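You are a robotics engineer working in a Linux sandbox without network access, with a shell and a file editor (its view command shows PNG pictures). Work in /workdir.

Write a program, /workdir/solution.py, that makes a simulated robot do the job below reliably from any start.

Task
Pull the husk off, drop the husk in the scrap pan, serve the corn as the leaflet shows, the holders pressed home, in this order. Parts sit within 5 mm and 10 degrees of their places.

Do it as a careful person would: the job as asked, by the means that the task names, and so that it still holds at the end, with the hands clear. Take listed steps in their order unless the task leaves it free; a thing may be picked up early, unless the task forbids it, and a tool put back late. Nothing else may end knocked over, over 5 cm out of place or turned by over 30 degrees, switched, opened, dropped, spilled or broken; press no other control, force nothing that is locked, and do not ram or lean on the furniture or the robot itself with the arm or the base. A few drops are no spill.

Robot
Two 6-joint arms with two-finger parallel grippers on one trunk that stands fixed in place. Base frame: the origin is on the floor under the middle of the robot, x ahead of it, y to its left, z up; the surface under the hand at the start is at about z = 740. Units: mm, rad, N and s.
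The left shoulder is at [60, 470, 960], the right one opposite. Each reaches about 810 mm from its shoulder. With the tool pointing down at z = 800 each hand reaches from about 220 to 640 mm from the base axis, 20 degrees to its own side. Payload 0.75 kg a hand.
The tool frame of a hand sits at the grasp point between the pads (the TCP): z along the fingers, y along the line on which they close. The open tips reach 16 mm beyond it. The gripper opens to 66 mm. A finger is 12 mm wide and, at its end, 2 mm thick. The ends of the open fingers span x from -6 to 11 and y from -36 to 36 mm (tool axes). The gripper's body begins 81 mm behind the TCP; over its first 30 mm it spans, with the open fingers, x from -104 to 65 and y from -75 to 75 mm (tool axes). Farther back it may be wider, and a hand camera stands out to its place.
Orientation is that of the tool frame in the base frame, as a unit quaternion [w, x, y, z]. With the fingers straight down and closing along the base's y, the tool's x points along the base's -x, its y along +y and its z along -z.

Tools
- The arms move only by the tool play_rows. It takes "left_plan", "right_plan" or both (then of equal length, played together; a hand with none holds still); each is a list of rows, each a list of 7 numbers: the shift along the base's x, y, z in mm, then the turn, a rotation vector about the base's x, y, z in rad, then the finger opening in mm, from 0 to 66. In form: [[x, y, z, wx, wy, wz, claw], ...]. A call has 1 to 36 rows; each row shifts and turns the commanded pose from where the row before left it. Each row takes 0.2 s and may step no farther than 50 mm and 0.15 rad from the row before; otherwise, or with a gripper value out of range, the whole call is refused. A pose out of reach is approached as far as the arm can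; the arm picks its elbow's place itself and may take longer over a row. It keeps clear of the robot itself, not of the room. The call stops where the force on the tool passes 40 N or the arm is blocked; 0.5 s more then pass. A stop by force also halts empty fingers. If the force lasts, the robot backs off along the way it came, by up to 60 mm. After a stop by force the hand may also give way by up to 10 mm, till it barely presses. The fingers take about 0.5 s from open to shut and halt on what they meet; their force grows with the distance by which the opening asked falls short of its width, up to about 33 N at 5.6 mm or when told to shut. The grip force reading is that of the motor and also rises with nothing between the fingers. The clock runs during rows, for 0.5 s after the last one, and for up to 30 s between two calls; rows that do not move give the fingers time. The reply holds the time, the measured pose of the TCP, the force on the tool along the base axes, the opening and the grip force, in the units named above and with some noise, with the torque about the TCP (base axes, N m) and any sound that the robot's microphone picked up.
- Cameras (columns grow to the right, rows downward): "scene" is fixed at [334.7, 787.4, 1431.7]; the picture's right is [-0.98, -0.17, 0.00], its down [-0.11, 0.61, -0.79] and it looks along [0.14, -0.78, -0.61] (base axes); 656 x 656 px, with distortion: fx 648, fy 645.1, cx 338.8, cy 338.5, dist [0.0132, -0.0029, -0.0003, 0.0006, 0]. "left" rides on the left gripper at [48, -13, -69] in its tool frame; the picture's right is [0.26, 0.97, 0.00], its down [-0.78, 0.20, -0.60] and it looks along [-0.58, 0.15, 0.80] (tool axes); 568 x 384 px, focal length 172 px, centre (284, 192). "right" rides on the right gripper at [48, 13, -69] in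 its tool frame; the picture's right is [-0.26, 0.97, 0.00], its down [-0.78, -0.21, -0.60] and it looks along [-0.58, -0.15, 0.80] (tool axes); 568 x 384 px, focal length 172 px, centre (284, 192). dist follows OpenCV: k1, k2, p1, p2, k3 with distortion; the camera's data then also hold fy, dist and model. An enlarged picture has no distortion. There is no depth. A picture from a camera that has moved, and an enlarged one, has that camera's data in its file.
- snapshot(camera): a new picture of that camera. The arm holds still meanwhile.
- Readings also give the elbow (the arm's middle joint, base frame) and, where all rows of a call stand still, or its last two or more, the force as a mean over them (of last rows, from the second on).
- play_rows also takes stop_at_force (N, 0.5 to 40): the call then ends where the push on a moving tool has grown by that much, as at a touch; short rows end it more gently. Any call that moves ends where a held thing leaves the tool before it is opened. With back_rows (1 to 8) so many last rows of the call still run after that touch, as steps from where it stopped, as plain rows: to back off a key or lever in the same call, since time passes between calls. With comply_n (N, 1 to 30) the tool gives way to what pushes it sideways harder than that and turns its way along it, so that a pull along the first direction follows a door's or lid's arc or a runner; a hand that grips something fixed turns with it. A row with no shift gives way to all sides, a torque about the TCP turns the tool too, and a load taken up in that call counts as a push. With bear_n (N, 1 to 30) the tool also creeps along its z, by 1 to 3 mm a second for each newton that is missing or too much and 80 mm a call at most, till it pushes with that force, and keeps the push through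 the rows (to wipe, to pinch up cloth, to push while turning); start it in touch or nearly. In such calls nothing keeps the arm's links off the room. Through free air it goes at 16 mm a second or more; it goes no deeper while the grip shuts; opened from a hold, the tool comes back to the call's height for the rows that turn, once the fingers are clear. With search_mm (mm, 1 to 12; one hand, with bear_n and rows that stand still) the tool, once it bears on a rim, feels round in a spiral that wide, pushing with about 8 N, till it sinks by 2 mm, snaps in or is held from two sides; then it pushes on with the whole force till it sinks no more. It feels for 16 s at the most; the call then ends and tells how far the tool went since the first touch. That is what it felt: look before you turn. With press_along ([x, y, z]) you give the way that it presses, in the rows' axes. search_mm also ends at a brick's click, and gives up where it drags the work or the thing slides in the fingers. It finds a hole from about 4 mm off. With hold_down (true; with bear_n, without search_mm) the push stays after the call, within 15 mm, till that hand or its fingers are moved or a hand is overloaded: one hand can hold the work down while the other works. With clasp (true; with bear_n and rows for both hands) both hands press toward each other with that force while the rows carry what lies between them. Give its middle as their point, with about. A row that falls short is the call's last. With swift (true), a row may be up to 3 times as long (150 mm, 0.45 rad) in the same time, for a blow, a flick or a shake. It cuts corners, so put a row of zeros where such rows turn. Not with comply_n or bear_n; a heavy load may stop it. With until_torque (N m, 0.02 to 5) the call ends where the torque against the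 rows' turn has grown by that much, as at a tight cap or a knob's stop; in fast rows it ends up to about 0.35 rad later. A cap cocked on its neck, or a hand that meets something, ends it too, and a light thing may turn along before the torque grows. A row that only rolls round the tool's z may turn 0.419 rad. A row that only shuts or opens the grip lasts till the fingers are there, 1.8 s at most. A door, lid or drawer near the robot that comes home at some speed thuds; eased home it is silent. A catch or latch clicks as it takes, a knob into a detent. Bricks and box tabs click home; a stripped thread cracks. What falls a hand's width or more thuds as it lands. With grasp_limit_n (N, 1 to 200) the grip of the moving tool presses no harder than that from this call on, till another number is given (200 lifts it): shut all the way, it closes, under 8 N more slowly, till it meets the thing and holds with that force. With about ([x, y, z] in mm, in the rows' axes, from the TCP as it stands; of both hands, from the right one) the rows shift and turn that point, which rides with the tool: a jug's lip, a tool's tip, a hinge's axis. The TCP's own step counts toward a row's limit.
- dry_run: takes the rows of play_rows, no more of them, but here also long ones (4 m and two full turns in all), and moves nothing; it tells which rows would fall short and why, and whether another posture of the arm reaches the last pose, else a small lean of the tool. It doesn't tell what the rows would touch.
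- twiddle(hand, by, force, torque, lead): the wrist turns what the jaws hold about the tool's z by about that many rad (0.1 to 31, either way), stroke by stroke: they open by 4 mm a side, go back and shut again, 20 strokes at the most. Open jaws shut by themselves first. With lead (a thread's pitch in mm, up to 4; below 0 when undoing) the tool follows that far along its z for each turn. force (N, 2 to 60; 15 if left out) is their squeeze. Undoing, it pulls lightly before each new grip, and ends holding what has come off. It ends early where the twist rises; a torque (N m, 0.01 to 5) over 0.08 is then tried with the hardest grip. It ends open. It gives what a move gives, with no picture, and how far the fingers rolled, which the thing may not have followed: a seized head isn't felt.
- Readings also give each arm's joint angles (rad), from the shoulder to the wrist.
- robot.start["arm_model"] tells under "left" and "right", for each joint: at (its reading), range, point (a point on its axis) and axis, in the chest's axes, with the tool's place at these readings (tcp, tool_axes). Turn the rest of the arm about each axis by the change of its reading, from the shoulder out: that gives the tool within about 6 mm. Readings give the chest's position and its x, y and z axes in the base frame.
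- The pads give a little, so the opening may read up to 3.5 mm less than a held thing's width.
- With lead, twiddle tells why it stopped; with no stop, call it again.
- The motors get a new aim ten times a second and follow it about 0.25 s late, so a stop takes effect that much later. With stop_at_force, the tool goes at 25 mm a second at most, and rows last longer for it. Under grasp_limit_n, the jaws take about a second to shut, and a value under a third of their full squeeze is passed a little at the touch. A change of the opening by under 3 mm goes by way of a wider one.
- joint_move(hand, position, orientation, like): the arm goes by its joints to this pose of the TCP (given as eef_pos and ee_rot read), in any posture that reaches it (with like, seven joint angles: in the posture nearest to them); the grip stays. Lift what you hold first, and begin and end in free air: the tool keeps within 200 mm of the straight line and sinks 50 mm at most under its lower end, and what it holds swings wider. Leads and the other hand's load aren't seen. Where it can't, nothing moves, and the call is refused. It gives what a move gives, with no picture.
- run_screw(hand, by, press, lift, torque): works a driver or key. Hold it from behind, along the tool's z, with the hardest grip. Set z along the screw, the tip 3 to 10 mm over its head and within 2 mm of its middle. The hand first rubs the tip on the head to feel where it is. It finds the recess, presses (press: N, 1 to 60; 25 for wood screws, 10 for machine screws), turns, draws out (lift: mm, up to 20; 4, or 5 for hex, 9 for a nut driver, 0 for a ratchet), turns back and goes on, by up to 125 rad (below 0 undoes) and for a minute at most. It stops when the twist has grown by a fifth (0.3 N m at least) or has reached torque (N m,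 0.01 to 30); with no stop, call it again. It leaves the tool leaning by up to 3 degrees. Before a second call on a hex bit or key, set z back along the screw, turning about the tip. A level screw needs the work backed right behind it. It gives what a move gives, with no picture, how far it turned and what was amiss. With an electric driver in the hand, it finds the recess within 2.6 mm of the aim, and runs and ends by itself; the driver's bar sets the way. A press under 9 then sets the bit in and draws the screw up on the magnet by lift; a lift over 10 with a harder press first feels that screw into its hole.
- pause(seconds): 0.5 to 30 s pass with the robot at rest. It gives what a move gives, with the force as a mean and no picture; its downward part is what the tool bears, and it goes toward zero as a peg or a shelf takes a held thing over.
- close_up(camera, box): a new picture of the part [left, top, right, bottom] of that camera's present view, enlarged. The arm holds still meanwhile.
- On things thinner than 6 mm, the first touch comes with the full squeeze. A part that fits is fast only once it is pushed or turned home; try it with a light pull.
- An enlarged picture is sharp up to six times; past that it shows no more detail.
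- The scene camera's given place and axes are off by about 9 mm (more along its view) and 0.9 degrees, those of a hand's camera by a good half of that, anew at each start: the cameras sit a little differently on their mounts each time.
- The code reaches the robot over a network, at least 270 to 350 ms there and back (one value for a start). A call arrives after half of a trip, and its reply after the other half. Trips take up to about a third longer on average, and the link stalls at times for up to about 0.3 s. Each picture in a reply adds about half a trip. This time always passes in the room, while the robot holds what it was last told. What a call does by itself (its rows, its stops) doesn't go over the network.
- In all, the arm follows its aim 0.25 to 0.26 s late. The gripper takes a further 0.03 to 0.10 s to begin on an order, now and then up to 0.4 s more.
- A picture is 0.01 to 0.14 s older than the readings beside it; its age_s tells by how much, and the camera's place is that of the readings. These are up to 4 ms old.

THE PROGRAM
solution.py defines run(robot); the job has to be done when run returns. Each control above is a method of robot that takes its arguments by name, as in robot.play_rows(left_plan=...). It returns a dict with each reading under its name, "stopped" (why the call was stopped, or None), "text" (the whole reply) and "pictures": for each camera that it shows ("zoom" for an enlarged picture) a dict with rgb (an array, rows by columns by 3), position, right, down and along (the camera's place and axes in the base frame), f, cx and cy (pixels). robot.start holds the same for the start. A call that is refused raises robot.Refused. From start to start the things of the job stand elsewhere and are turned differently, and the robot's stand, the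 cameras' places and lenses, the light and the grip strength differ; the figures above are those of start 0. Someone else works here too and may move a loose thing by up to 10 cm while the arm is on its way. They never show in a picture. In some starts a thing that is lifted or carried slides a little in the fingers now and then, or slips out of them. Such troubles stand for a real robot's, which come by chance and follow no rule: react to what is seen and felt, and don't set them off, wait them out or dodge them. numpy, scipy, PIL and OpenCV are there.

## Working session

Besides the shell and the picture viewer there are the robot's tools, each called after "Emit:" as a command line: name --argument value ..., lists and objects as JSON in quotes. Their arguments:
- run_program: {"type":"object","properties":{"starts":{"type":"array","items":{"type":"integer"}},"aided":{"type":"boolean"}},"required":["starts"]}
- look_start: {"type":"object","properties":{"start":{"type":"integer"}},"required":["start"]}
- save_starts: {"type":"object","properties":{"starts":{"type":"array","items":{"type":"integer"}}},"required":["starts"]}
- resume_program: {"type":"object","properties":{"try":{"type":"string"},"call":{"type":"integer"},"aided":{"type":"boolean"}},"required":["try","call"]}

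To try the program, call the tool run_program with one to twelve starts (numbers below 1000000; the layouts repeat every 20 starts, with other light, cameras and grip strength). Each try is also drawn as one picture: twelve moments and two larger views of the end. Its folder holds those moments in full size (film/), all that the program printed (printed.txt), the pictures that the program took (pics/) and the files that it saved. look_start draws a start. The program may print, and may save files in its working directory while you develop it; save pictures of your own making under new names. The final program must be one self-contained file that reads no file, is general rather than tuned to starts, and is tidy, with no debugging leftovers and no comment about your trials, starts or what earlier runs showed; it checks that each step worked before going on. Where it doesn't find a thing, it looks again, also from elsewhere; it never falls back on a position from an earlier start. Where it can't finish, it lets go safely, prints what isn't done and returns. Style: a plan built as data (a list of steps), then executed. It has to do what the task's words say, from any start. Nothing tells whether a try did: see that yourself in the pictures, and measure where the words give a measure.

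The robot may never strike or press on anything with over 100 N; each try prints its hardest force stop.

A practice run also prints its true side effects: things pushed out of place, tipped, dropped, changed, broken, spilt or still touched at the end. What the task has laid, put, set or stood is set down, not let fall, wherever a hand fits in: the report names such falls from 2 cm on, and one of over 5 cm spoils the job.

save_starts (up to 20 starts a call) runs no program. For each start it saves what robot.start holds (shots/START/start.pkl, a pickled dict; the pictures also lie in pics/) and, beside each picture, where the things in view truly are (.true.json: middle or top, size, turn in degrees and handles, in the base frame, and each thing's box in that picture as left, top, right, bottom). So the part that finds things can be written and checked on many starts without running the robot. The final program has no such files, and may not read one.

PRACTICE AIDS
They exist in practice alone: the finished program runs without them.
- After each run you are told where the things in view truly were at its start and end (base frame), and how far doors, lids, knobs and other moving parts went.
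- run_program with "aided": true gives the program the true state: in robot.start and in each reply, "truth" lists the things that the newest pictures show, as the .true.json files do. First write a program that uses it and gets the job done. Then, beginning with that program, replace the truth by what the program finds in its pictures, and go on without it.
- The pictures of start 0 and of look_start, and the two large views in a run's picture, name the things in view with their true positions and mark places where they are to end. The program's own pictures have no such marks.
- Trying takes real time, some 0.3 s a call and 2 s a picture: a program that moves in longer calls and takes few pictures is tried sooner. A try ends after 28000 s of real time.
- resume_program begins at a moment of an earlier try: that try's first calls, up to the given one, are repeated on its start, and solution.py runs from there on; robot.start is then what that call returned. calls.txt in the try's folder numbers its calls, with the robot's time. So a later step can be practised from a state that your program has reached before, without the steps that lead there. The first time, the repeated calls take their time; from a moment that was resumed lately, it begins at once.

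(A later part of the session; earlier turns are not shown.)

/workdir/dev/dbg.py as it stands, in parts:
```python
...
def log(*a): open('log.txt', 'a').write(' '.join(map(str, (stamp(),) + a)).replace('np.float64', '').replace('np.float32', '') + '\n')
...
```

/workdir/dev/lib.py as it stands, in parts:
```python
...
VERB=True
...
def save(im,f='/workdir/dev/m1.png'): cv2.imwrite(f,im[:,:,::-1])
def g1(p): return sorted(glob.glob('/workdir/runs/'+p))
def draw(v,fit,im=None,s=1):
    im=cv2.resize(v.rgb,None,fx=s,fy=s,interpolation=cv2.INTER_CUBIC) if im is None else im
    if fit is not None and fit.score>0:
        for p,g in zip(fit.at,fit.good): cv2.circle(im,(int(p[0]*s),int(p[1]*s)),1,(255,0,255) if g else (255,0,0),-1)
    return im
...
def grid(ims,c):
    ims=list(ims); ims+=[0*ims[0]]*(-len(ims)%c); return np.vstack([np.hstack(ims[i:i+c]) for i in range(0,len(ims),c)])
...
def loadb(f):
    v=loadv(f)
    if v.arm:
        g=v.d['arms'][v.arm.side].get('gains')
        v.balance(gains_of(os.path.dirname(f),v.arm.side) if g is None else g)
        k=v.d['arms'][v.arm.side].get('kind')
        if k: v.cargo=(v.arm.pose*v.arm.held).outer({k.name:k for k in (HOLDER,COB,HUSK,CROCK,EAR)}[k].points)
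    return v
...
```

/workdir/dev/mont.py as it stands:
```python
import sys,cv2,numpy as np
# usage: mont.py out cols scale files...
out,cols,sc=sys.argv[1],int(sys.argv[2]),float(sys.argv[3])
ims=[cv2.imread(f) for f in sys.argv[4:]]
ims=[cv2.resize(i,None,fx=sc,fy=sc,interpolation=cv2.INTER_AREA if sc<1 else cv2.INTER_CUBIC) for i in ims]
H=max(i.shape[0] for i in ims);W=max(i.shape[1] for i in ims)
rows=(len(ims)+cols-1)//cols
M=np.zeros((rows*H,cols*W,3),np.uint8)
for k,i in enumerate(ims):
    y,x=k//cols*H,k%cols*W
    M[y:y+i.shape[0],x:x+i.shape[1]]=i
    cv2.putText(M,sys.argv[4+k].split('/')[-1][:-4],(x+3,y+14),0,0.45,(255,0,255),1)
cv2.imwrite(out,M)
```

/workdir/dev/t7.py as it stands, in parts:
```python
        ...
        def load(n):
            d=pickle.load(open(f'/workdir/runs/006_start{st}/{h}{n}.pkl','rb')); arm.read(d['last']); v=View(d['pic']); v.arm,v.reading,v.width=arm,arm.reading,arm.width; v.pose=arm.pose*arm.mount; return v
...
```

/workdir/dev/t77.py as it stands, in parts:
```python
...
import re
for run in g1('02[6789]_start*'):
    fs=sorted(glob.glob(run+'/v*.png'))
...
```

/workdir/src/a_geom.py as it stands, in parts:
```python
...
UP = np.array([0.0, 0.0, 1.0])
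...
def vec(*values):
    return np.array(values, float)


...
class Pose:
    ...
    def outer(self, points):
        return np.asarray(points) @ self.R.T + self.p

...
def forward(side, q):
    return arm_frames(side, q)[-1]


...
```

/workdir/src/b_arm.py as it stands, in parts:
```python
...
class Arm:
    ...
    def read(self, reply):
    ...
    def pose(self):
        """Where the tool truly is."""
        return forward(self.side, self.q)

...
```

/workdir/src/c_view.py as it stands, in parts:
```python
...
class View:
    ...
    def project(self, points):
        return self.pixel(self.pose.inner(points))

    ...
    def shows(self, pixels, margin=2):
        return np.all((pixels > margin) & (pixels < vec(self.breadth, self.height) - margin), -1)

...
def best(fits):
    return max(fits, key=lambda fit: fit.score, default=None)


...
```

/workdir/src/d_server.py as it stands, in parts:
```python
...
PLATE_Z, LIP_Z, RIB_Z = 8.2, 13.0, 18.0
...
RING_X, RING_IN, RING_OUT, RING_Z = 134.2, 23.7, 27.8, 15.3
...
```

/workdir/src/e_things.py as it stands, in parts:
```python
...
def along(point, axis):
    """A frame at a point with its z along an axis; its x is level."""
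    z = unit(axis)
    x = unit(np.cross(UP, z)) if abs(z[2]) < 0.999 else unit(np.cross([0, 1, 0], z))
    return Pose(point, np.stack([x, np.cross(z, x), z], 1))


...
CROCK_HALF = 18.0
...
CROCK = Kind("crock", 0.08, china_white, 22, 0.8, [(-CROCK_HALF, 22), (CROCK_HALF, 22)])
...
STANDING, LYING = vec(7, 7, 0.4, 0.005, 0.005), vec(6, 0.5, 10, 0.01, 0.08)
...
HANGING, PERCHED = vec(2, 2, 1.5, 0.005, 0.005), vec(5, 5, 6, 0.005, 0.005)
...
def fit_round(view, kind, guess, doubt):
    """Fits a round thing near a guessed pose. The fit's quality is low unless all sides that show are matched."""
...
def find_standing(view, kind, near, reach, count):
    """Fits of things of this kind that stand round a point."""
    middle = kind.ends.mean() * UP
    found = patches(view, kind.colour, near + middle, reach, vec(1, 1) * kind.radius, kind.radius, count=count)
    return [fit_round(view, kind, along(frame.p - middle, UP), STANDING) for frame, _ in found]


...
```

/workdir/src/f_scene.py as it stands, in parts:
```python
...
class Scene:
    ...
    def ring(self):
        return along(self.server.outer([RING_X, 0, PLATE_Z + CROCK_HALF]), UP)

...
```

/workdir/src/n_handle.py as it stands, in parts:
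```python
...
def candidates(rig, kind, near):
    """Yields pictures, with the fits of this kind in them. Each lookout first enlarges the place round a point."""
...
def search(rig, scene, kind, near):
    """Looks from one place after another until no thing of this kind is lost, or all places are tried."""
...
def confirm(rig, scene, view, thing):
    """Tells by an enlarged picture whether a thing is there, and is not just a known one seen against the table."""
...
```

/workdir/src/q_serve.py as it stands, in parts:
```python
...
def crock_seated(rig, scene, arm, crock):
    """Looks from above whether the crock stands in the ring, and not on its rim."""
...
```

View /workdir/dev/m1.png

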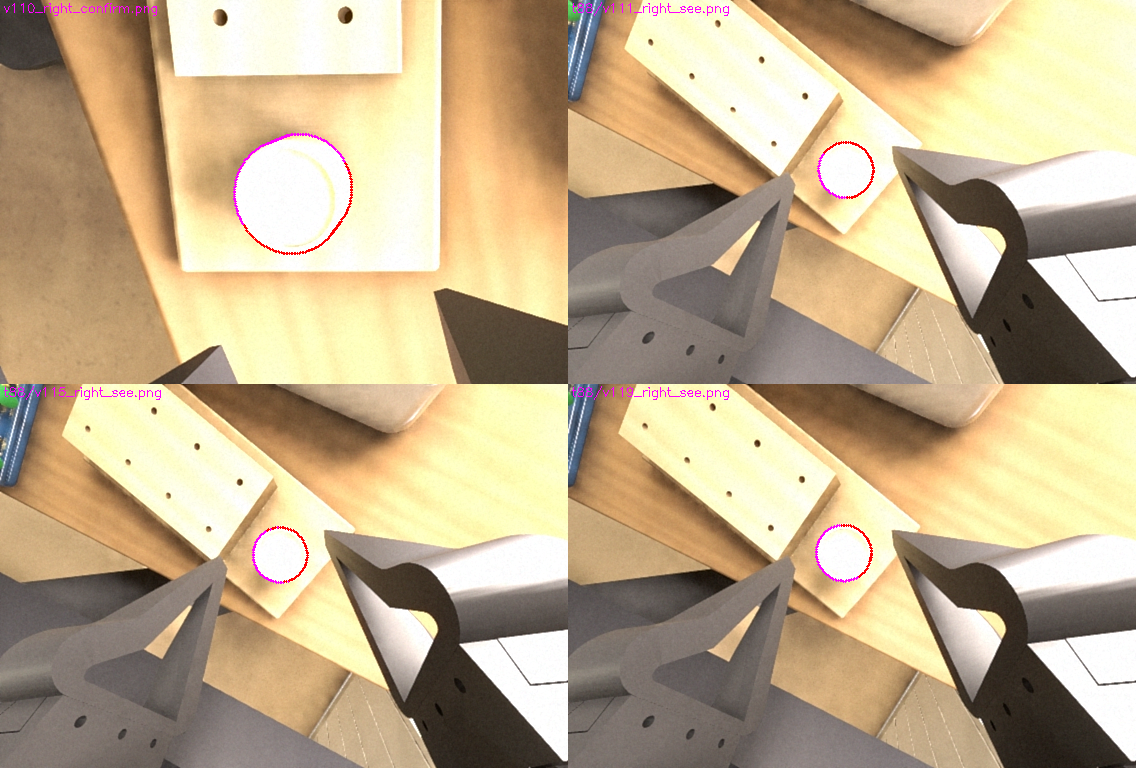

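```bash
cd /workdir/dev; sed -n 1,58p ../src/c_view.py; cat > t81.py <<'EOF'
exec(open('lib.py').read()); VERB=False
cands={'old':china_white,'min':lambda c: c.min(-1),'min2':lambda c: c.min(-1)**2,'mix':lambda c: 0.3*(c[...,1]+c[...,2])+0.7*np.minimum(c.min(-1),1)**3}
res={k:[] for k in cands}; names=[]
for run in g1('02[679]_start*')+g1('031_start*'):
    n=0
    for f in sorted(glob.glob(run+'/v*.pkl')):
        if not any(f.endswith(t+'.pkl') for t in ('see','confirm','crock_seated')): continue
        d=pickle.load(open(f,'rb'))
        if int(f.split('/')[-1][1:4])<95 or not d['truth']: continue
        c=[t for t in d['truth'] if 'crock' in t['name']]
        if not c: continue
        v=loadb(f); c=np.array(c[0]['centre'],float)
        if np.linalg.norm(c-v.pose.p)>330 or not v.shows(v.project(c),40) or v.d['arms'][v.arm.side]['kind']: continue
        if not f.endswith('confirm.pkl') and np.linalg.norm(c-v.pose.p)>200: continue
        n+=1
        if n>5: break
        names.append(f.split('runs/')[1][:26])
        for k,col in cands.items():
            CROCK.colour=col; fit=fit_round(v,CROCK,along(c,UP),STANDING); res[k].append((fit.quality,*(fit.pose.p-c)[:2]))
R={k:np.array(v) for k,v in res.items()}
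for k,a in R.items(): print(k,len(a),np.percentile(a[:,0],[0,5,15,50]).round(2),'shift vs old',np.percentile(np.linalg.norm(a[:,1:]-R['old'][:,1:],axis=1),[50,90,100]).round(1))
for i,n in enumerate(names):
    if min(R[k][i,0] for k in R)<0.45: print(n,[round(R[k][i,0],2) for k in R])
EOF
python3 t81.py
```

```text
# ---------------------------------------------------------------- pictures

class View:
    """A picture with its camera. The camera's frame has x to the right, y down and z along the view."""

    def __init__(self, picture):
        self.rgb = np.ascontiguousarray(picture["rgb"])
        self.f, self.centre = picture["f"], vec(picture["cx"], picture["cy"])
        self.height, self.breadth = self.rgb.shape[:2]
        if "dist" in picture:
            lens = np.array([[self.f, 0, self.centre[0] - 0.5], [0, picture["fy"], self.centre[1] - 0.5], [0, 0, 1]])
            ideal = lens.copy()
            ideal[1, 1] = self.f
            self.rgb = cv2.undistort(self.rgb, lens, np.array(picture["dist"], float), None, ideal)
        u, _, v = np.linalg.svd(np.stack([picture["right"], picture["down"], picture["along"]], 1))
        self.pose = Pose(picture["position"], u @ v)
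        self.image = cv2.GaussianBlur(np.sqrt(self.rgb.astype(np.float32) / 255), (0, 0), 0.7)
        self.arm = self.cargo = None

    def balance(self, gains):
        """Takes out the colour cast; glare stays white."""
        glare = np.clip((self.image.min(-1, keepdims=True) - 0.85) / 0.12, 0, 1)
        self.image = (self.image * (gains + glare * (1 - gains))).astype(np.float32)

    def coarser(self, times):
        """The same view with pixels so many times as wide."""
        view = copy.copy(self)
        view.image = cv2.resize(self.image, None, fx=1 / times, fy=1 / times, interpolation=cv2.INTER_AREA)
        view.f, view.centre, (view.height, view.breadth) = self.f / times, self.centre / times, view.image.shape[:2]
        return view

    def pixel(self, points):
        """Where points given in the camera's frame are seen."""
        return self.centre + self.f * points[..., :2] / np.maximum(points[..., 2:], 1e-3)

    def project(self, points):
        return self.pixel(self.pose.inner(points))

    def ray(self, pixels):
        flat = (np.asarray(pixels, float) - self.centre) / self.f
        return np.concatenate([flat, np.ones(flat.shape[:-1] + (1,))], -1)

    def on_plane(self, pixels, z):
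        """The points at height z that are seen in these pixels."""
        d = self.ray(pixels) @ self.pose.R.T
        return self.pose.p + d * (z - self.pose.p[2]) / np.minimum(d[..., 2:], -1e-3)

    def shows(self, pixels, margin=2):
        return np.all((pixels > margin) & (pixels < vec(self.breadth, self.height) - margin), -1)

    def sample(self, image, pixels):
        at = (np.clip(pixels, -1e4, 1e4) - 0.5).astype(np.float32).reshape(len(pixels), -1, 2)
        values = cv2.remap(image, at[..., 0], at[..., 1], cv2.INTER_LINEAR, borderMode=cv2.BORDER_REPLICATE)
        return values.reshape(pixels.shape[:-1] + image.shape[2:])


old 78 [0.21 0.39 0.48 0.61] shift vs old [0. 0. 0.]
min 78 [0.08 0.46 0.49 0.64] shift vs old [0.2 1.2 6.8]
min2 78 [0.11 0.44 0.54 0.73] shift vs old [0.3 1.2 7.2]
mix 78 [0.12 0.44 0.58 0.79] shift vs old [0.4 1.1 7.2]
026_start47/v118_right_see [np.float64(0.39), np.float64(0.44), np.float64(0.43), np.float64(0.43)]
029_start74/v106_right_see [np.float64(0.63), np.float64(0.08), np.float64(0.11), np.float64(0.12)]
029_start74/v110_right_see [np.float64(0.59), np.float64(0.5), np.float64(0.19), np.float64(0.16)]
029_start74/v111_right_cro [np.float64(0.96), np.float64(0.08), np.float64(0.11), np.float64(0.13)]
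029_start76/v106_left_see. [np.float64(0.43), np.float64(0.49), np.float64(0.54), np.float64(0.56)]
031_start85/v106_right_see [np.float64(0.44), np.float64(0.53), np.float64(0.6), np.float64(0.64)]
031_start88/v111_right_see [np.float64(0.21), np.float64(0.28), np.float64(0.47), np.float64(0.46)]
031_start88/v115_right_see [np.float64(0.39), np.float64(0.5), np.float64(0.56), np.float64(0.59)]
031_start88/v119_right_see [np.float64(0.3), np.float64(0.54), np.float64(0.59), np.float64(0.7)]
031_start88/v123_right_see [np.float64(0.39), np.float64(0.48), np.float64(0.53), np.float64(0.55)]
031_start99/v104_right_see [np.float64(0.37), np.float64(0.46), np.float64(0.45), np.float64(0.44)]
```

```bash
cd /workdir/dev; python3 - <<'EOF'
exec(open('lib.py').read()); VERB=False
for f in g1('031_start89/v06[4-9]*.pkl'):
    d=pickle.load(open(f,'rb')); print(f[-26:],[t['centre'] for t in d['truth'] if t['name']=='corn holder' and t['centre'][2]>780],[p[:2].round() for k,p,R,pl in d['things'] if k=='holder' and not pl])
EOF
cd ..; sed -n '/#298\] =====/,/#325\]/p' runs/031_start89/log.txt | grep "^\[" | cut -c1-150;  grep -B14 "TROUBLE lay" runs/031_start81/log.txt | grep "^\[" | cut -c1-150;  grep -B30 "TROUBLE lay" runs/031_start81/log.txt | grep "^\[" | cut -c1-150 | head -20
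```

```text
v064_left_check_server.pkl [[389.0, -277.0, 786.0], [389.0, -323.0, 786.0]] [array([ 342., -279.]), array([ 392., -280.]), array([ 342., -325.]), array([ 392., -325.])]
_start89/v065_left_see.pkl [[389.0, -277.0, 786.0], [389.0, -323.0, 786.0]] [array([ 342., -279.]), array([ 392., -280.]), array([ 342., -325.]), array([ 392., -325.])]
start89/v066_right_see.pkl [[341.0, -323.0, 786.0], [389.0, -277.0, 786.0], [389.0, -323.0, 786.0]] [array([ 342., -279.]), array([ 392., -280.]), array([ 342., -325.]), array([ 392., -325.])]
start89/v067_right_see.pkl [[341.0, -277.0, 786.0], [341.0, -323.0, 786.0], [388.0, -278.0, 786.0], [389.0, -323.0, 786.0]] [array([ 342., -279.]), array([ 392., -283.]), array([ 342., -325.]), array([ 392., -325.])]
_start89/v068_left_see.pkl [[341.0, -277.0, 786.0], [341.0, -323.0, 786.0], [361.0, 125.0, 874.0], [389.0, -323.0, 786.0]] [array([ 342., -279.]), array([ 342., -325.]), array([ 392., -325.])]
start89/v069_right_see.pkl [[341.0, -277.0, 786.0], [341.0, -323.0, 786.0], [362.0, 125.0, 874.0], [389.0, -323.0, 786.0]] [array([ 342., -279.]), array([ 342., -325.]), array([ 392., -325.])]
[558s #298] ===== press the holders of cob 3 home
[562s #300] see holder v066 [(0.46), (0.46), (0.42)] [-0.3 -3.  -0. ]
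[572s #307] missed 0.0
[576s #309] Traceback (most recent call last):
[576s #309] TROUBLE press the holders of cob the right hand missed the holder
[577s #310] ===== press the holders of cob 3 home
[578s #312] see holder v067 [(0.51), (0.52), (0.39)] [-0.6 -0.3 -0. ]
[589s #319] shut right holder 14.7 [ 3.4 -0.5  3.2]
[605s #324] see holder v068 [(0.74)] [-1.7 -0.9  1.2]
[614s #329] shut left holder 15.2 [-0.1 -0.9  0. ]
[620s #333] see holder v069 [(0.41), (0.49), (0.42)] [ 1.9 -3.7 -0. ]
[636s #340] shut right holder 14.5 [ 0.3 -0.9 -1.2]
[645s #343] held holder v070 0.81 [ 1.5 -0.3 -4.6] 71.0
[645s #343] wrist [ 0.  0. 57.] [17.7 -0.3 10.1]
[653s #346] held holder v071 0.75 [ 1.   1.4 -2.9] 67.0
[653s #346] wrist [ 0.  0. 57.] [22.3  1.4 10.8]
[655s #348] held holder v072 0.82 [ 0.1 -0.  -0.2] 71.0
[655s #348] hole left v072 [-0.7 -1.3  0. ]
[655s #349] held holder v073 0.76 [-0.   0.2 -0. ] 67.0
[655s #349] hole right v073 [ 1.  -0.4  0. ]
[658s #350] push None 25.2:27.0[-0.3 -1.7]F2.2 25.2:24.5[1.6 1.2]F-2.7
[660s #351] push None 23.7:24.2[-0.9 -0.6]F3.0 23.7:23.8[1.  0.4]F-3.0
[661s #352] push None 22.6:22.4[-0.5 -0.1]F1.3 22.6:22.7[-0.1  0.3]F-2.9
[663s #353] push None 21.8:22.2[-0.4 -0.1]F2.6 21.8:21.3[-0.4 -0.2]F-3.7
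[664s #354] push None 21.5:21.7[0.6 1.1]F2.9 21.5:21.2[-0.3 -0.2]F-2.6
[666s #355] push None 21.5:21.5[0.7 1.1]F2.3 21.5:21.2[-0.5 -0.3]F-3.0
[667s #356] push None 21.5:21.3[0.7 1.2]F2.6 21.5:21.0[-0.4 -0.1]F-1.7
[670s #359] push 0 20.0:20.5[0.5 1.1]F2.2 20.0:19.9[0.7 0.5]F-4.6
[671s #360] push 1 18.0:18.2[-0.2  1.3]F3.3 18.0:17.7[0.9 0.7]F-1.6
[672s #361] push 2 15.0:15.3[0.1 2.1]F4.4 15.0:15.3[ 0.1 -0. ]F-3.4
[672s #362] likeness 0.91 0.3
[672s #363] likeness 0.91 0.3
[672s #363] depth [('left', (5.8)), ('right', (5.2))]
[676s #364] push 2 11.0:14.8[0.8 1.8]F6.0 11.0:13.8[ 1.3 -0.2]F-7.9
[677s #365] push 6 7.9:7.8[-1.   1.7]F6.5 8.1:8.3[-0.7  1.4]F-8.7
[678s #366] push 6 5.1:7.4[-0.3  1.4]F7.3 4.9:7.1[0.2 0.2]F-9.9
[680s #367] push 9 2.2:6.3[1.6 1.7]F12.9 1.8:5.4[2.2 0.3]F-14.7
[680s #368] TEXT heard: snap, snap
[682s #368] push 13 0.1:2.2[1.9 2.8]F14.5 -0.1:1.5[1.4 2. ]F-14.3
[683s #369] push 7 0.1:1.6[1.1 2.3]F8.1 -0.1:0.6[0.5 1.9]F-6.3
[684s #370] push 0 -0.1:0.7[-0.4  1.7]F2.5 0.1:1.4[-2.  -0.6]F-0.1
[686s #371] push 0 0.3:1.2[-1.5  1.4]F-4.8 -0.3:1.0[-2.3 -0.5]F-2.4
[698s #378] server v078 0.63 128 [-0.5 -0.5  0.9 -0.  -0.1 -0.2]
[698s #379] see cob v079 [(0.87)] [-2.4 -1.   0.1]
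[698s #379] cob off [1.5 3.2] -1.2160432780313712
[698s #380] collar v080 0.8 [-1.4  0.2 75.7]
[698s #381] collar v081 0.9 [  0.    0.2 -75.2]
[698s #381] collars [ 74.5 -76.4]
[698s #381] ===== lay cob 4 in its groove
[708s #383] see cob v082 [(0.87)] [-0.3  0.4  0.1]
[718s #389] shut left cob 43.7 [-0.3 -0.  -1.7]
[726s #391] server v083 0.6 22 [-0.1  0.6  0.7 -0.  -0.  -0.3]
[726s #391] held cob v083 0.84 [-1.6 -0.1 -0.4] 59.0
[730s #393] down 18.5 [-0.6  1.4 -3.5] [-7.3  4.4 -0.7]
[731s #394] down 16 [ 1.4 -0.2 -3.9] [ 2.2 -1.6 -1.6]
[733s #395] down 14 [-0.3 -0.1 -3.8] [-6.8  6.6 -0.4]
[734s #396] down 12 [ 0.4 -0.6 -1.4] [-1.3  0.1 -1.1]
[736s #397] down 10 [ 0.9 -0.9 -0.4] [ 1.3 -0.5  0. ]
[737s #398] down 8 [ 0.7 -0.6  0.4] [-0.6  0.7  0.2]
[739s #399] down 6 [ 0.8 -0.7  0.4] [-0.9  0.  -0.5]
[740s #400] down 4 [ 1.9 -1.2  1.2] [-5.4  2.7 -0.4]
[742s #401] down 2 [ 1.2 -1.3  2. ] [-5.   4.2 -0.3]
[743s #402] down 0 [ 1.2 -1.1  2.9] [-6.9  5.1  0.9]
[743s #402] set down 0 [ 1.2 -1.1  2.9] [-6.9  5.1  0.9]
[746s #405] server v084 0.57 62 [-0.4  0.7  0.7 -0.  -0.1  0.3]
[746s #406] see cob v085 [(0.96)] [-2.8 -2.   0.3]
[746s #406] cob off [1.9 2.3] -3.2392825427767136
[746s #406] ===== press the holders of cob 4 home
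[750s #408] see holder v086 [(0.44), (0.43)] [-0.2 -3.7 -0. ]
[757s #412] shut right holder 15.0 [ 0.7 -0.2 -0. ]
[773s #417] see holder v087 [(0.72)] [-0.6 -0.4  1.4]
[783s #423] shut left holder 15.0 [-0.4 -1.4 -0.9]
[790s #427] see holder v088 [(0.37), (0.37), (0.0)] [ 1.8 -3.5 -0. ]
[806s #434] shut right holder 14.7 [ 0.5 -1.5 -0.6]
[815s #437] held holder v089 0.8 [ 1.9 -0.3 -3.9] 71.0
[815s #437] wrist [ 0.  0. 57.] [17.7 -0.3  9.9]
[823s #440] held holder v090 0.76 [ 0.8  1.5 -2.6] 67.0
[823s #440] wrist [ 0.  0. 57.] [22.9  1.5 10.7]
[826s #442] held holder v091 0.78 [-0.3  0.   0.9] 71.0
[826s #442] hole left v091 [ 1.1 -1.1  0. ]
[826s #443] held holder v092 0.78 [ 0.1  0.2 -0.2] 68.0
[826s #443] hole right v092 [ 2.5 -0.6  0. ]
[828s #444] push None 25.2:25.7[-1.4 -1.3]F3.1 25.2:24.9[0.1 0.4]F-3.1
[830s #445] push None 23.7:24.3[-0.1  0.4]F3.8 23.7:23.8[ 0.5 -0.3]F-2.8
[832s #446] push None 22.6:22.4[-0.1  0.3]F3.3 22.6:22.1[1.2 0.3]F-3.6
[833s #447] push None 21.8:21.9[-0.2  0.2]F3.7 21.8:21.0[0.3 0.4]F-1.2
[836s #450] push 0 20.0:21.4[0.1 0. ]F4.2 20.0:19.9[-0.5  0.8]F-4.0
[837s #451] push 1 18.0:20.4[0.6 0.1]F4.7 18.0:18.8[-0.2  0.6]F-4.0
[838s #452] push 2 15.0:18.8[1.3 0.2]F6.6 15.0:16.8[0.7 0.2]F-5.7
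[838s #453] likeness 0.86 -2.1
[838s #454] likeness 0.91 2.4
[838s #454] depth [('left', (-0.1)), ('right', (5.5))]
[842s #455] push 4 18.0:19.2[-1.7 -0.3]F-0.6 12.0:14.7[1.9 0.2]F-8.0
[843s #456] push 4 20.0:17.3[-2.4  2.7]F-1.3 10.0:10.0[-1.6  0.5]F-3.7
[844s #457] push 0 20.0:19.3[0.3 2.3]F-4.4 10.0:8.5[-1.4  0.1]F-3.9
[846s #459] held holder v097 0.75 [-0.5 -0.1 -1. ] 73.0
[846s #459] hole left v097 [2.2 5.7 0. ]
[848s #460] push None 30.3:31.2[-0.5  0.6]F2.7
[850s #461] push None 28.8:28.6[-1.7  0.4]F2.0
[851s #462] push None 27.7:28.6[-0.2  1.1]F3.3
[852s #463] push None 26.9:27.0[0.3 1.8]F3.1
[855s #465] push 0 25.1:25.4[-0.1  2.1]F4.0
[856s #466] push 1 23.1:21.6[-0.2  3.1]F4.3
[858s #467] push 2 20.1:20.0[-0.2  3. ]F5.3
[858s #468] likeness 0.88 0.0
[858s #468] depth [('left', (6.2))]
[860s #469] push 2 12.3:15.1[1.2 3.6]F7.1 4.7:7.2[1.5 0.1]F-6.2
[861s #470] push 5 10.2:11.7[0.6 2.8]F9.9 3.8:3.7[-0.1  0.8]F-6.9
[863s #471] push 6 7.3:10.9[0.8 2.7]F12.2 2.7:3.8[0.2 0.5]F-11.1
[864s #472] push 9 4.2:9.2[1.  2.9]F14.2 -0.2:2.9[1.7 0.7]F-12.6
[864s #473] TEXT heard: snap
[866s #473] push 14 2.2:5.8[0.7 3.1]F16.1 -2.2:0.5[2.6 1.6]F-17.0
[866s #474] TEXT heard: snap
[867s #474] push 17 2.5:3.5[-1.2  4.7]F11.8 -2.5:-2.2[-0.3  1.8]F-18.7
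[869s #475] push 9 2.7:3.3[-0.4  4.8]F4.4 -2.7:-2.4[0.3 1.9]F-8.8
[870s #476] push 0 2.9:4.8[-0.3  3. ]F-3.3 -2.9:-3.5[0.4 0.8]F-1.6
[872s #477] push 0 2.5:1.5[-0.1  2.4]F4.2 -2.5:-0.4[-0.7  0.2]F4.8
[883s #484] Traceback (most recent call last):
[883s #484] CRASH press the holders of cob 4 home TypeError("unsupported operand type(s) for +: 'NoneType' and 'float'")
[377s #197] down 0 [ 0.3 -0.4  1.6] [-1.5  2.3  3.4]
[378s #198] down -2 [ 1.1 -1.5  2.7] [-2.5  1.7  3.3]
[378s #198] set down -2 [ 1.1 -1.5  0.7] [-2.5  1.7  3.3]
[382s #201] server v044 0.74 163 [-1.1  1.   1.2 -0.  -0.1  0.1]
[382s #202] see cob v045 [(0.92)] [-1.3 -3.7  0.1]
[382s #202] cob off [0.7 0.3] -4.340247239218513
[382s #202] Traceback (most recent call last):
[382s #202] TROUBLE lay cob 2 in its groove the cob does not lie in the middle of its groove
[334s #177] collar v041 0.9 [ -0.6   0.5 -75.6]
[334s #177] collars [ 76.3 -74.4]
[334s #177] ===== lay cob 2 in its groove
[344s #179] see cob v042 [(0.9)] [ 0.8 -0.   0.1]
[352s #184] shut left cob 43.8 [-0.  -0.2 -0.6]
[360s #186] server v043 0.9 96 [-1.5  0.1  2.3 -0.1 -0.  -0. ]
[360s #186] held cob v043 0.9 [-1.3  0.5  0. ] 61.0
[364s #188] down 18.5 [ 1.3  1.1 -0.3] [ 0.9 -0.4 -0.6]
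[365s #189] down 16 [-0.   1.6  0.6] [ 1.7 -1.5 -0.6]
[367s #190] down 14 [-0.6  0.7  0.2] [-0.8 -0.8 -0.2]
[368s #191] down 12 [-1.1  0.9  0.2] [ 0.3  0.1 -0.8]
[370s #192] down 10 [ 0.3  0.5 -0.6] [ 0.3 -0.3  0.4]
[371s #193] down 8 [ 0.2  0.8 -0.3] [-0.1 -0.2  0.2]
[372s #194] down 6 [-0.1  1.4  0.2] [-0.6 -0.2 -0.7]
[374s #195] down 4 [-0.5  1.9 -0.9] [-1.6  0.9  0.3]
[375s #196] down 2 [ 0.1 -0.2 -0.4] [-1.3  1.4  1.9]
[377s #197] down 0 [ 0.3 -0.4  1.6] [-1.5  2.3  3.4]
[378s #198] down -2 [ 1.1 -1.5  2.7] [-2.5  1.7  3.3]
[378s #198] set down -2 [ 1.1 -1.5  0.7] [-2.5  1.7  3.3]
[382s #201] server v044 0.74 163 [-1.1  1.   1.2 -0.  -0.1  0.1]
```

```bash
cd /workdir/dev; cat > t82.py <<'EOF'
exec(open('lib.py').read()); VERB=False
def moves(run):
    f=open(f'/workdir/runs/{run}/moves.pkl','rb'); out=[]
    while True:
        try: out.append(pickle.load(f))
        except EOFError: return out
if __name__=='__main__':
  for m in moves(sys.argv[1]):
    if int(sys.argv[2])<=m['call']<=int(sys.argv[3]):
        p=forward(m['side'],m['r1']+m['offset']); print(m['call'],m['side'],m['by'][:2],p.p.round(1),(m['r1']).round(2),m['force'].round(0))
EOF
python3 t82.py 031_start89 299 319; grep -h "] shut" ../runs/031*/log.txt | python3 -c "
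import sys,re,numpy as np
for l in sys.stdin:
    e=np.array(re.search(r'\[([^\]]*)\]$',l.strip())[1].split(),float)
    if np.linalg.norm(e)>3: print(l.strip())"
python3 mont.py m1.png 3 0.66 ../runs/029_start74/v106*.png ../runs/029_start74/v110*.png ../runs/029_start74/v111*.png
```

```text
299 right ['follow', 'go'] [ 391.8 -286.8  854.7] [0.18 0.26 2.14 0.95 0.85 1.08] [1. 1. 2.]
301 right ['follow', 'go'] [ 391.6 -290.7  854. ] [0.17 0.26 2.14 0.95 0.86 1.06] [0. 0. 1.]
302 right ['follow', 'move'] [ 391.  -289.6  819.6] [0.18 0.35 2.15 1.03 0.79 0.95] [ 1. -1.  2.]
303 right ['ease', 'settle'] [ 390.1 -290.2  818.5] [0.18 0.35 2.16 1.02 0.79 0.96] [-1. -1.  1.]
304 right ['ease', 'settle'] [ 390.8 -290.6  818.1] [0.18 0.35 2.16 1.03 0.79 0.96] [ 1. -1.  2.]
305 right ['ease', 'settle'] [ 394.8 -290.5  821.8] [0.17 0.35 2.15 1.03 0.8  0.95] [-0.  0. -4.]
306 right ['ease', 'settle'] [ 393.5 -292.3  822.8] [0.17 0.35 2.15 1.01 0.8  0.97] [ 0. -0. -3.]
307 right ['grip', 'take'] [ 394.2 -293.2  824.2] [0.17 0.34 2.15 1.01 0.8  0.96] [-2. -1. -2.]
308 right ['grip', 'take'] [ 394.6 -293.6  824.1] [0.17 0.34 2.15 1.01 0.8  0.97] [ 1.  0. -3.]
309 right ['follow', 'move'] [ 393.3 -291.2  856.4] [0.17 0.25 2.13 0.94 0.86 1.08] [-0.  0. -3.]
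311 right ['follow', 'go'] [ 392.3 -291.6  855.4] [0.17 0.26 2.13 0.93 0.86 1.08] [-0. -0.  2.]
313 right ['follow', 'go'] [ 392.6 -293.9  854.6] [0.16 0.26 2.14 0.93 0.86 1.08] [-2. -0.  2.]
314 right ['follow', 'move'] [ 389.1 -289.5  820.6] [0.18 0.35 2.16 1.03 0.8  0.95] [0. 0. 2.]
315 right ['ease', 'settle'] [ 390.  -290.2  819.3] [0.18 0.35 2.16 1.03 0.79 0.95] [ 1. -0.  1.]
316 right ['ease', 'settle'] [ 389.  -290.7  818.4] [0.18 0.35 2.16 1.03 0.79 0.95] [-1. -1.  1.]
317 right ['ease', 'settle'] [ 390.5 -290.4  818.3] [0.18 0.35 2.16 1.04 0.78 0.94] [ 2. -0.  1.]
318 right ['ease', 'settle'] [ 394.3 -291.4  821.6] [0.17 0.35 2.16 1.04 0.79 0.94] [-0. -0. -2.]
319 right ['grip', 'take'] [ 394.7 -292.   822.9] [0.17 0.34 2.16 1.03 0.78 0.95] [-1.  0.  1.]
[396s #207] shut right holder 15.2 [-3.9  0.2 -2.2]
[234s #117] shut right holder 14.8 [2.8 0.9 3.2]
[452s #245] shut left holder 15.0 [0.7 0.1 3.8]
[697s #387] shut left cob 43.8 [-1.7  0.6 -2.8]
[532s #294] shut right holder 14.7 [ 1.9 -1.   2.1]
[98s #44] shut left ear 52.1 [4.5 0.9 1.5]
[518s #281] shut left cob 43.7 [2.7 1.3 4.2]
[838s #471] shut right crock 42.8 [-3.4 -0.8 -1.5]
[261s #129] shut left holder 14.8 [-1.5  2.  -4.7]
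[696s #381] shut left cob 43.7 [-1.4  1.2 -3.1]
[760s #414] shut left holder 14.8 [ 1.7 -0.4  2.5]
[245s #123] shut right holder 15.4 [-4.6  1.3 -2.3]
[589s #319] shut right holder 14.7 [ 3.4 -0.5  3.2]
[261s #128] shut left holder 15.0 [2.4 1.5 1.7]
[515s #276] shut left cob 43.8 [-1.9  0.5 -2.6]
[694s #380] shut right holder 15.0 [-3.4  0.7 -2.6]
```

View /workdir/dev/m1.png

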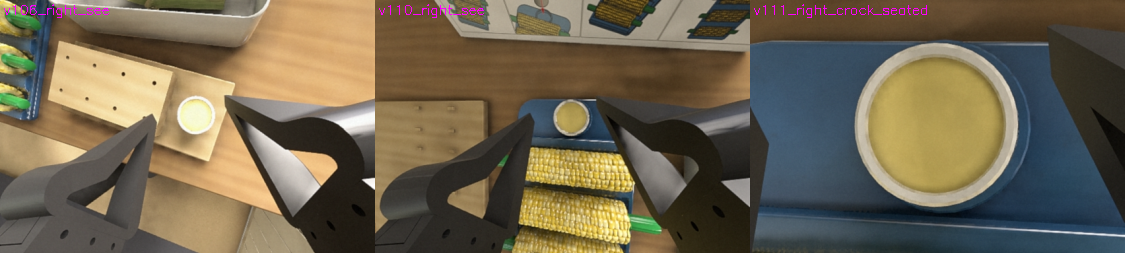

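```bash
cd /workdir/dev; python3 - <<'EOF'
s=open('t81.py').read()
s=s.replace("        for k,col in cands.items():\n","        CROCK.colour=china_white; c=best(fit_round(v,CROCK,along(c+vec(x,y,0),UP),STANDING) for x in (-6,0,6) for y in (-4,4)).pose.p; off=vec(*np.random.randn(2)*2.5,0)\n        for k,col in cands.items():\n").replace("along(c,UP)","along(c+off,UP)").replace("[round(R[k][i,0],2) for k in R]","np.round([R[k][i,0] for k in R],2)")
open('t81.py','w').write(s)
EOF
python3 t81.py; cat > t83.py <<'EOF'
__name__='x'; exec(open('t82.py').read()); import re
seqs=[]
for run in g1('029_start*')+g1('031_start*'):
    M=moves(run.split('/')[-1]); by={m['call']:m for m in M}
    for l in open(run+'/log.txt'):
        m=re.match(r'\[\d+s #(\d+)\] shut (\w+) (\w+) \S+ \[(.*)\]',l)
        if not m: continue
        c=int(m[1]); P=lambda k: forward(by[k]['side'],by[k]['r1']+by[k]['offset']).p
        goal=P(c)-np.array(m[4].split(),float); k=c-1
        while by[k]['by'][1]=='settle': k-=1
        seqs.append((m[3],[np.linalg.norm(P(j)-goal) for j in range(k,c+1)]))
print(len(seqs))
for n in range(5):
    S=np.array([s for k,s in seqs if len(s)==n+2]); print(n,len(S),S.mean(0).round(2),np.percentile(S,90,0).round(1))
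first=np.array([s[0] for k,s in seqs]); last=np.array([s[-1] for k,s in seqs])
for lo,hi in ((0,1.2),(1.2,1.6),(1.6,2),(2,2.5),(2.5,3.5),(3.5,20)):
    w=(first>=lo)&(first<hi); print(lo,hi,w.sum(),last[w].mean().round(2),np.percentile(last[w],[90,100]).round(1))
EOF
python3 t83.py
```

```text
old 78 [0.22 0.39 0.49 0.65] shift vs old [0. 0. 0.]
min 78 [0.12 0.41 0.49 0.65] shift vs old [0.2 1.2 7.4]
min2 78 [0.15 0.29 0.53 0.76] shift vs old [0.2 1.3 7.5]
mix 78 [0.13 0.3  0.56 0.81] shift vs old [0.3 1.5 7.6]
026_start40/v109_right_see [0.53 0.21 0.3  0.31]
026_start47/v118_right_see [0.38 0.45 0.42 0.43]
026_start58/v100_right_see [0.5  0.65 0.15 0.16]
027_start67/v105_right_see [0.64 0.12 0.17 0.31]
029_start74/v106_right_see [0.68 0.12 0.19 0.2 ]
029_start76/v106_left_see. [0.44 0.5  0.54 0.56]
029_start78/v097_right_see [0.56 0.79 0.31 0.31]
029_start78/v115_right_see [0.57 0.67 0.78 0.13]
031_start81/v118_right_see [0.5  0.71 0.23 0.28]
031_start85/v106_right_see [0.44 0.54 0.61 0.66]
031_start88/v111_right_see [0.22 0.28 0.4  0.46]
031_start88/v115_right_see [0.39 0.46 0.54 0.57]
031_start88/v119_right_see [0.3  0.55 0.73 0.7 ]
031_start88/v123_right_see [0.39 0.48 0.54 0.56]
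031_start95/v114_left_see. [0.55 0.44 0.48 0.57]
031_start99/v104_right_see [0.37 0.46 0.45 0.44]
396
0 94 [0.84 1.21] [1.2 1.8]
1 55 [1.88 0.86 1.05] [2.6 1.1 1.4]
2 52 [2.62 2.03 0.88 1.08] [3.8 2.8 1.1 1.7]
3 43 [2.25 2.27 1.98 0.89 1.04] [3.4 3.3 2.8 1.1 1.5]
4 152 [2.53 2.38 2.14 2.21 2.04 2.24] [4.  3.7 3.3 3.3 3.5 3.9]
0 1.2 94 1.19 [1.8 3.3]
1.2 1.6 72 1.47 [2.6 5.3]
1.6 2 73 1.68 [3.2 4.5]
2 2.5 56 1.6 [2.7 5.3]
2.5 3.5 57 1.86 [3.6 5.2]
3.5 20 44 1.74 [3.5 6.5]
```

```bash
cd /workdir/dev; python3 - <<'EOF'
s=open('t81.py').read()
a=s.index('cands='); b=s.index('\n',a)
s=s[:a]+"""cands={'old':china_white,'g90':lambda c: 0.3*(c[...,1]+c[...,2])+1.5*np.clip(c.min(-1)-0.9,0,0.1),'g85':lambda c: 0.3*(c[...,1]+c[...,2])+1.0*np.clip(c.min(-1)-0.85,0,0.15),
 'x2':lambda c:0.6*(c[...,1]+c[...,2]),'sq':lambda c:0.2*(c[...,1]+c[...,2])**2,'cu':lambda c:0.1*(c[...,1]+c[...,2])**3}; np.random.seed(0)"""+s[b:]
open('t81.py','w').write(s)
EOF
python3 t81.py
```

```text
old 78 [0.22 0.39 0.49 0.65] shift vs old [0. 0. 0.]
g90 78 [0.15 0.45 0.62 0.9 ] shift vs old [0.3 0.9 5.9]
g85 78 [0.19 0.46 0.62 0.91] shift vs old [0.4 0.9 5.9]
x2 78 [0.27 0.47 0.53 0.71] shift vs old [0.  0.7 1.3]
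sq 78 [0.13 0.48 0.59 0.81] shift vs old [0.2 0.9 6.3]
cu 78 [0.18 0.5  0.65 0.87] shift vs old [0.3 0.9 6.3]
026_start47/v118_right_see [0.38 0.44 0.37 0.46 0.42 0.41]
027_start65/v096_right_see [0.62 0.23 0.19 0.78 0.13 0.18]
027_start65/v098_right_see [0.53 0.45 0.45 0.58 0.49 0.47]
029_start70/v122_right_see [0.48 0.15 0.82 0.57 0.62 0.73]
029_start76/v106_left_see. [0.43 0.9  0.7  0.5  0.54 0.58]
031_start85/v106_right_see [0.44 0.92 0.77 0.51 0.55 0.62]
031_start88/v111_right_see [0.22 0.58 0.34 0.27 0.29 0.31]
031_start88/v115_right_see [0.39 0.78 0.61 0.46 0.49 0.55]
031_start88/v119_right_see [0.3  0.85 0.74 0.39 0.49 0.65]
031_start88/v123_right_see [0.39 0.74 0.57 0.47 0.49 0.52]
031_start99/v104_right_see [0.37 0.45 0.46 0.47 0.45 0.51]
```

```bash
cd /workdir/dev; cat > t84.py <<'EOF'
exec(open('lib.py').read()); VERB=False
g90=lambda c: 0.3*(c[...,1]+c[...,2])+1.5*np.clip(c.min(-1)-0.9,0,0.1)
for run in g1('029_start*')+g1('031_start*'):
    o=run[-2:]
    for f in sorted(glob.glob(run+'/v*crock_seated.png'))[:1]:
        v=loadb(f); ring=along(v.server.outer([RING_X,0,PLATE_Z+CROCK_HALF]),UP)
        for col in (china_white,g90):
            CROCK.colour=col; fit=fit_round(v,CROCK,ring,PERCHED); o+=f' z{(fit.pose.p-ring.p)[2]:.1f}({fit.quality:.2f})'
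    for f in sorted(glob.glob(run+'/v*candidates.png'))[-2:]:
        v=loadb(f); c=[t for t in v.truth if 'crock' in t['name']]
        if not c: continue
        c=np.array(c[0]['centre'],float); o+=' |'
        for col in (china_white,g90):
            CROCK.colour=col; fits=find_standing(v,CROCK,vec(*c[:2],770)+[30,30,0],120 if v.f>200 else 220,14)
            near=[np.linalg.norm((x.pose.p-c)[:2])<16 for x in fits]
            o+=' %.2f/%.2f'%(max([x.quality for x,n in zip(fits,near) if n],default=0),max([x.quality for x,n in zip(fits,near) if not n],default=0))
    print(o)
EOF
python3 t84.py
```

```text
66 z3.2(0.99) z3.2(0.99) | 0.67/0.36 0.92/0.36 | 0.54/0.31 0.73/0.43
68
70 z2.6(0.97) z2.3(0.97) | 0.58/0.30 0.88/0.48 | 0.53/0.38 0.75/0.39
72 z2.0(0.98) z2.0(0.98) | 0.92/0.51 0.94/0.51 | 0.77/0.38 0.83/0.39
73 | 0.59/0.41 0.91/0.50 | 0.52/0.24 0.87/0.31
74 z2.3(0.99) z2.3(0.99) | 0.75/0.48 0.81/0.48 | 0.72/0.27 0.67/0.27
76 z2.8(0.99) z2.8(0.99) | 0.87/0.30 0.90/0.30 | 0.55/0.20 0.89/0.25
77 z2.8(0.93) z2.6(0.92) | 0.61/0.49 0.85/0.29 | 0.75/0.43 0.71/0.43
78 z2.3(0.98) z2.1(0.99) | 0.63/0.30 0.78/0.30 | 0.68/0.19 0.69/0.19
79
80 z2.5(0.99) z2.5(0.99) | 0.67/0.31 0.92/0.46 | 0.73/0.27 0.84/0.29
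81 z2.3(0.99) z1.7(0.83) | 0.45/0.37 0.81/0.51 | 0.52/0.28 0.82/0.41
83 z1.0(0.95) z0.7(0.93) | 0.70/0.29 0.88/0.29 | 0.74/0.27 0.72/0.27
85 z2.7(0.98) z2.3(0.98) | 0.52/0.28 0.92/0.30 | 0.56/0.15 0.89/0.25
88 | 0.00/0.36 0.44/0.46 | 0.39/0.26 0.57/0.24
89
91 z3.3(0.99) z3.3(0.99) | 0.72/0.34 0.82/0.34 | 0.71/0.43 0.78/0.43
93 z2.1(0.89) z1.7(0.85) | 0.64/0.48 0.78/0.48 | 0.57/0.28 0.88/0.28
95 z2.8(0.99) z2.7(0.99) | 0.80/0.34 0.91/0.43 | 0.72/0.42 0.84/0.42
99 z1.7(0.83) z1.6(0.83) | 0.73/0.32 0.73/0.32 | 0.77/0.42 0.61/0.42
```

```bash
cd /workdir/dev; cat > t85.py <<'EOF'
exec(open('lib.py').read()); VERB=False
CROCK.colour=lambda c: 0.3*(c[...,1]+c[...,2])+1.5*np.clip(c.min(-1)-0.9,0,0.1)
o=[];ims=[]
for run in g1('02[6789]_start*')+g1('031_start*'):
    for f in sorted(glob.glob(run+'/v*confirm.png'))[-1:]:
        v=loadb(f); c=[t for t in v.truth or [] if 'crock' in t['name']]
        if not c: continue
        c=np.array(c[0]['centre'],float)
        if np.linalg.norm(v.project(c)-[284,192])>120: continue
        o.append((round(max(x.quality for x in find_standing(v,CROCK,c,15,1)),2),f.split('runs/')[1][:11]))
print([(float(a),b) for a,b in sorted(o)][:8],len(o))
for r in ('031_start88','029_start72','031_start81','029_start74'):
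    v=loadb(g1(r+'/v*candidates.png')[-2]); c=np.array([t for t in v.truth if 'crock' in t['name']][0]['centre'],float)
    im=v.rgb.copy()
    for fit in find_standing(v,CROCK,vec(*c[:2],770)+[30,30,0],120,14):
        if fit.quality>0.35: im=draw(v,fit,im); p=v.project(fit.pose.p); cv2.putText(im,'%.2f'%fit.quality,(int(p[0])-15,int(p[1])),0,.45,(255,0,0),1)
    ims.append(im)
save(cv2.resize(grid(ims,2),None,fx=.8,fy=.8))
EOF
python3 t85.py
```

```text
[(0.42, '028_start64'), (0.44, '031_start83'), (0.51, '026_start40'), (0.58, '027_start64'), (0.6, '031_start88'), (0.64, '028_start61'), (0.67, '027_start65'), (0.67, '031_start99')] 27
```

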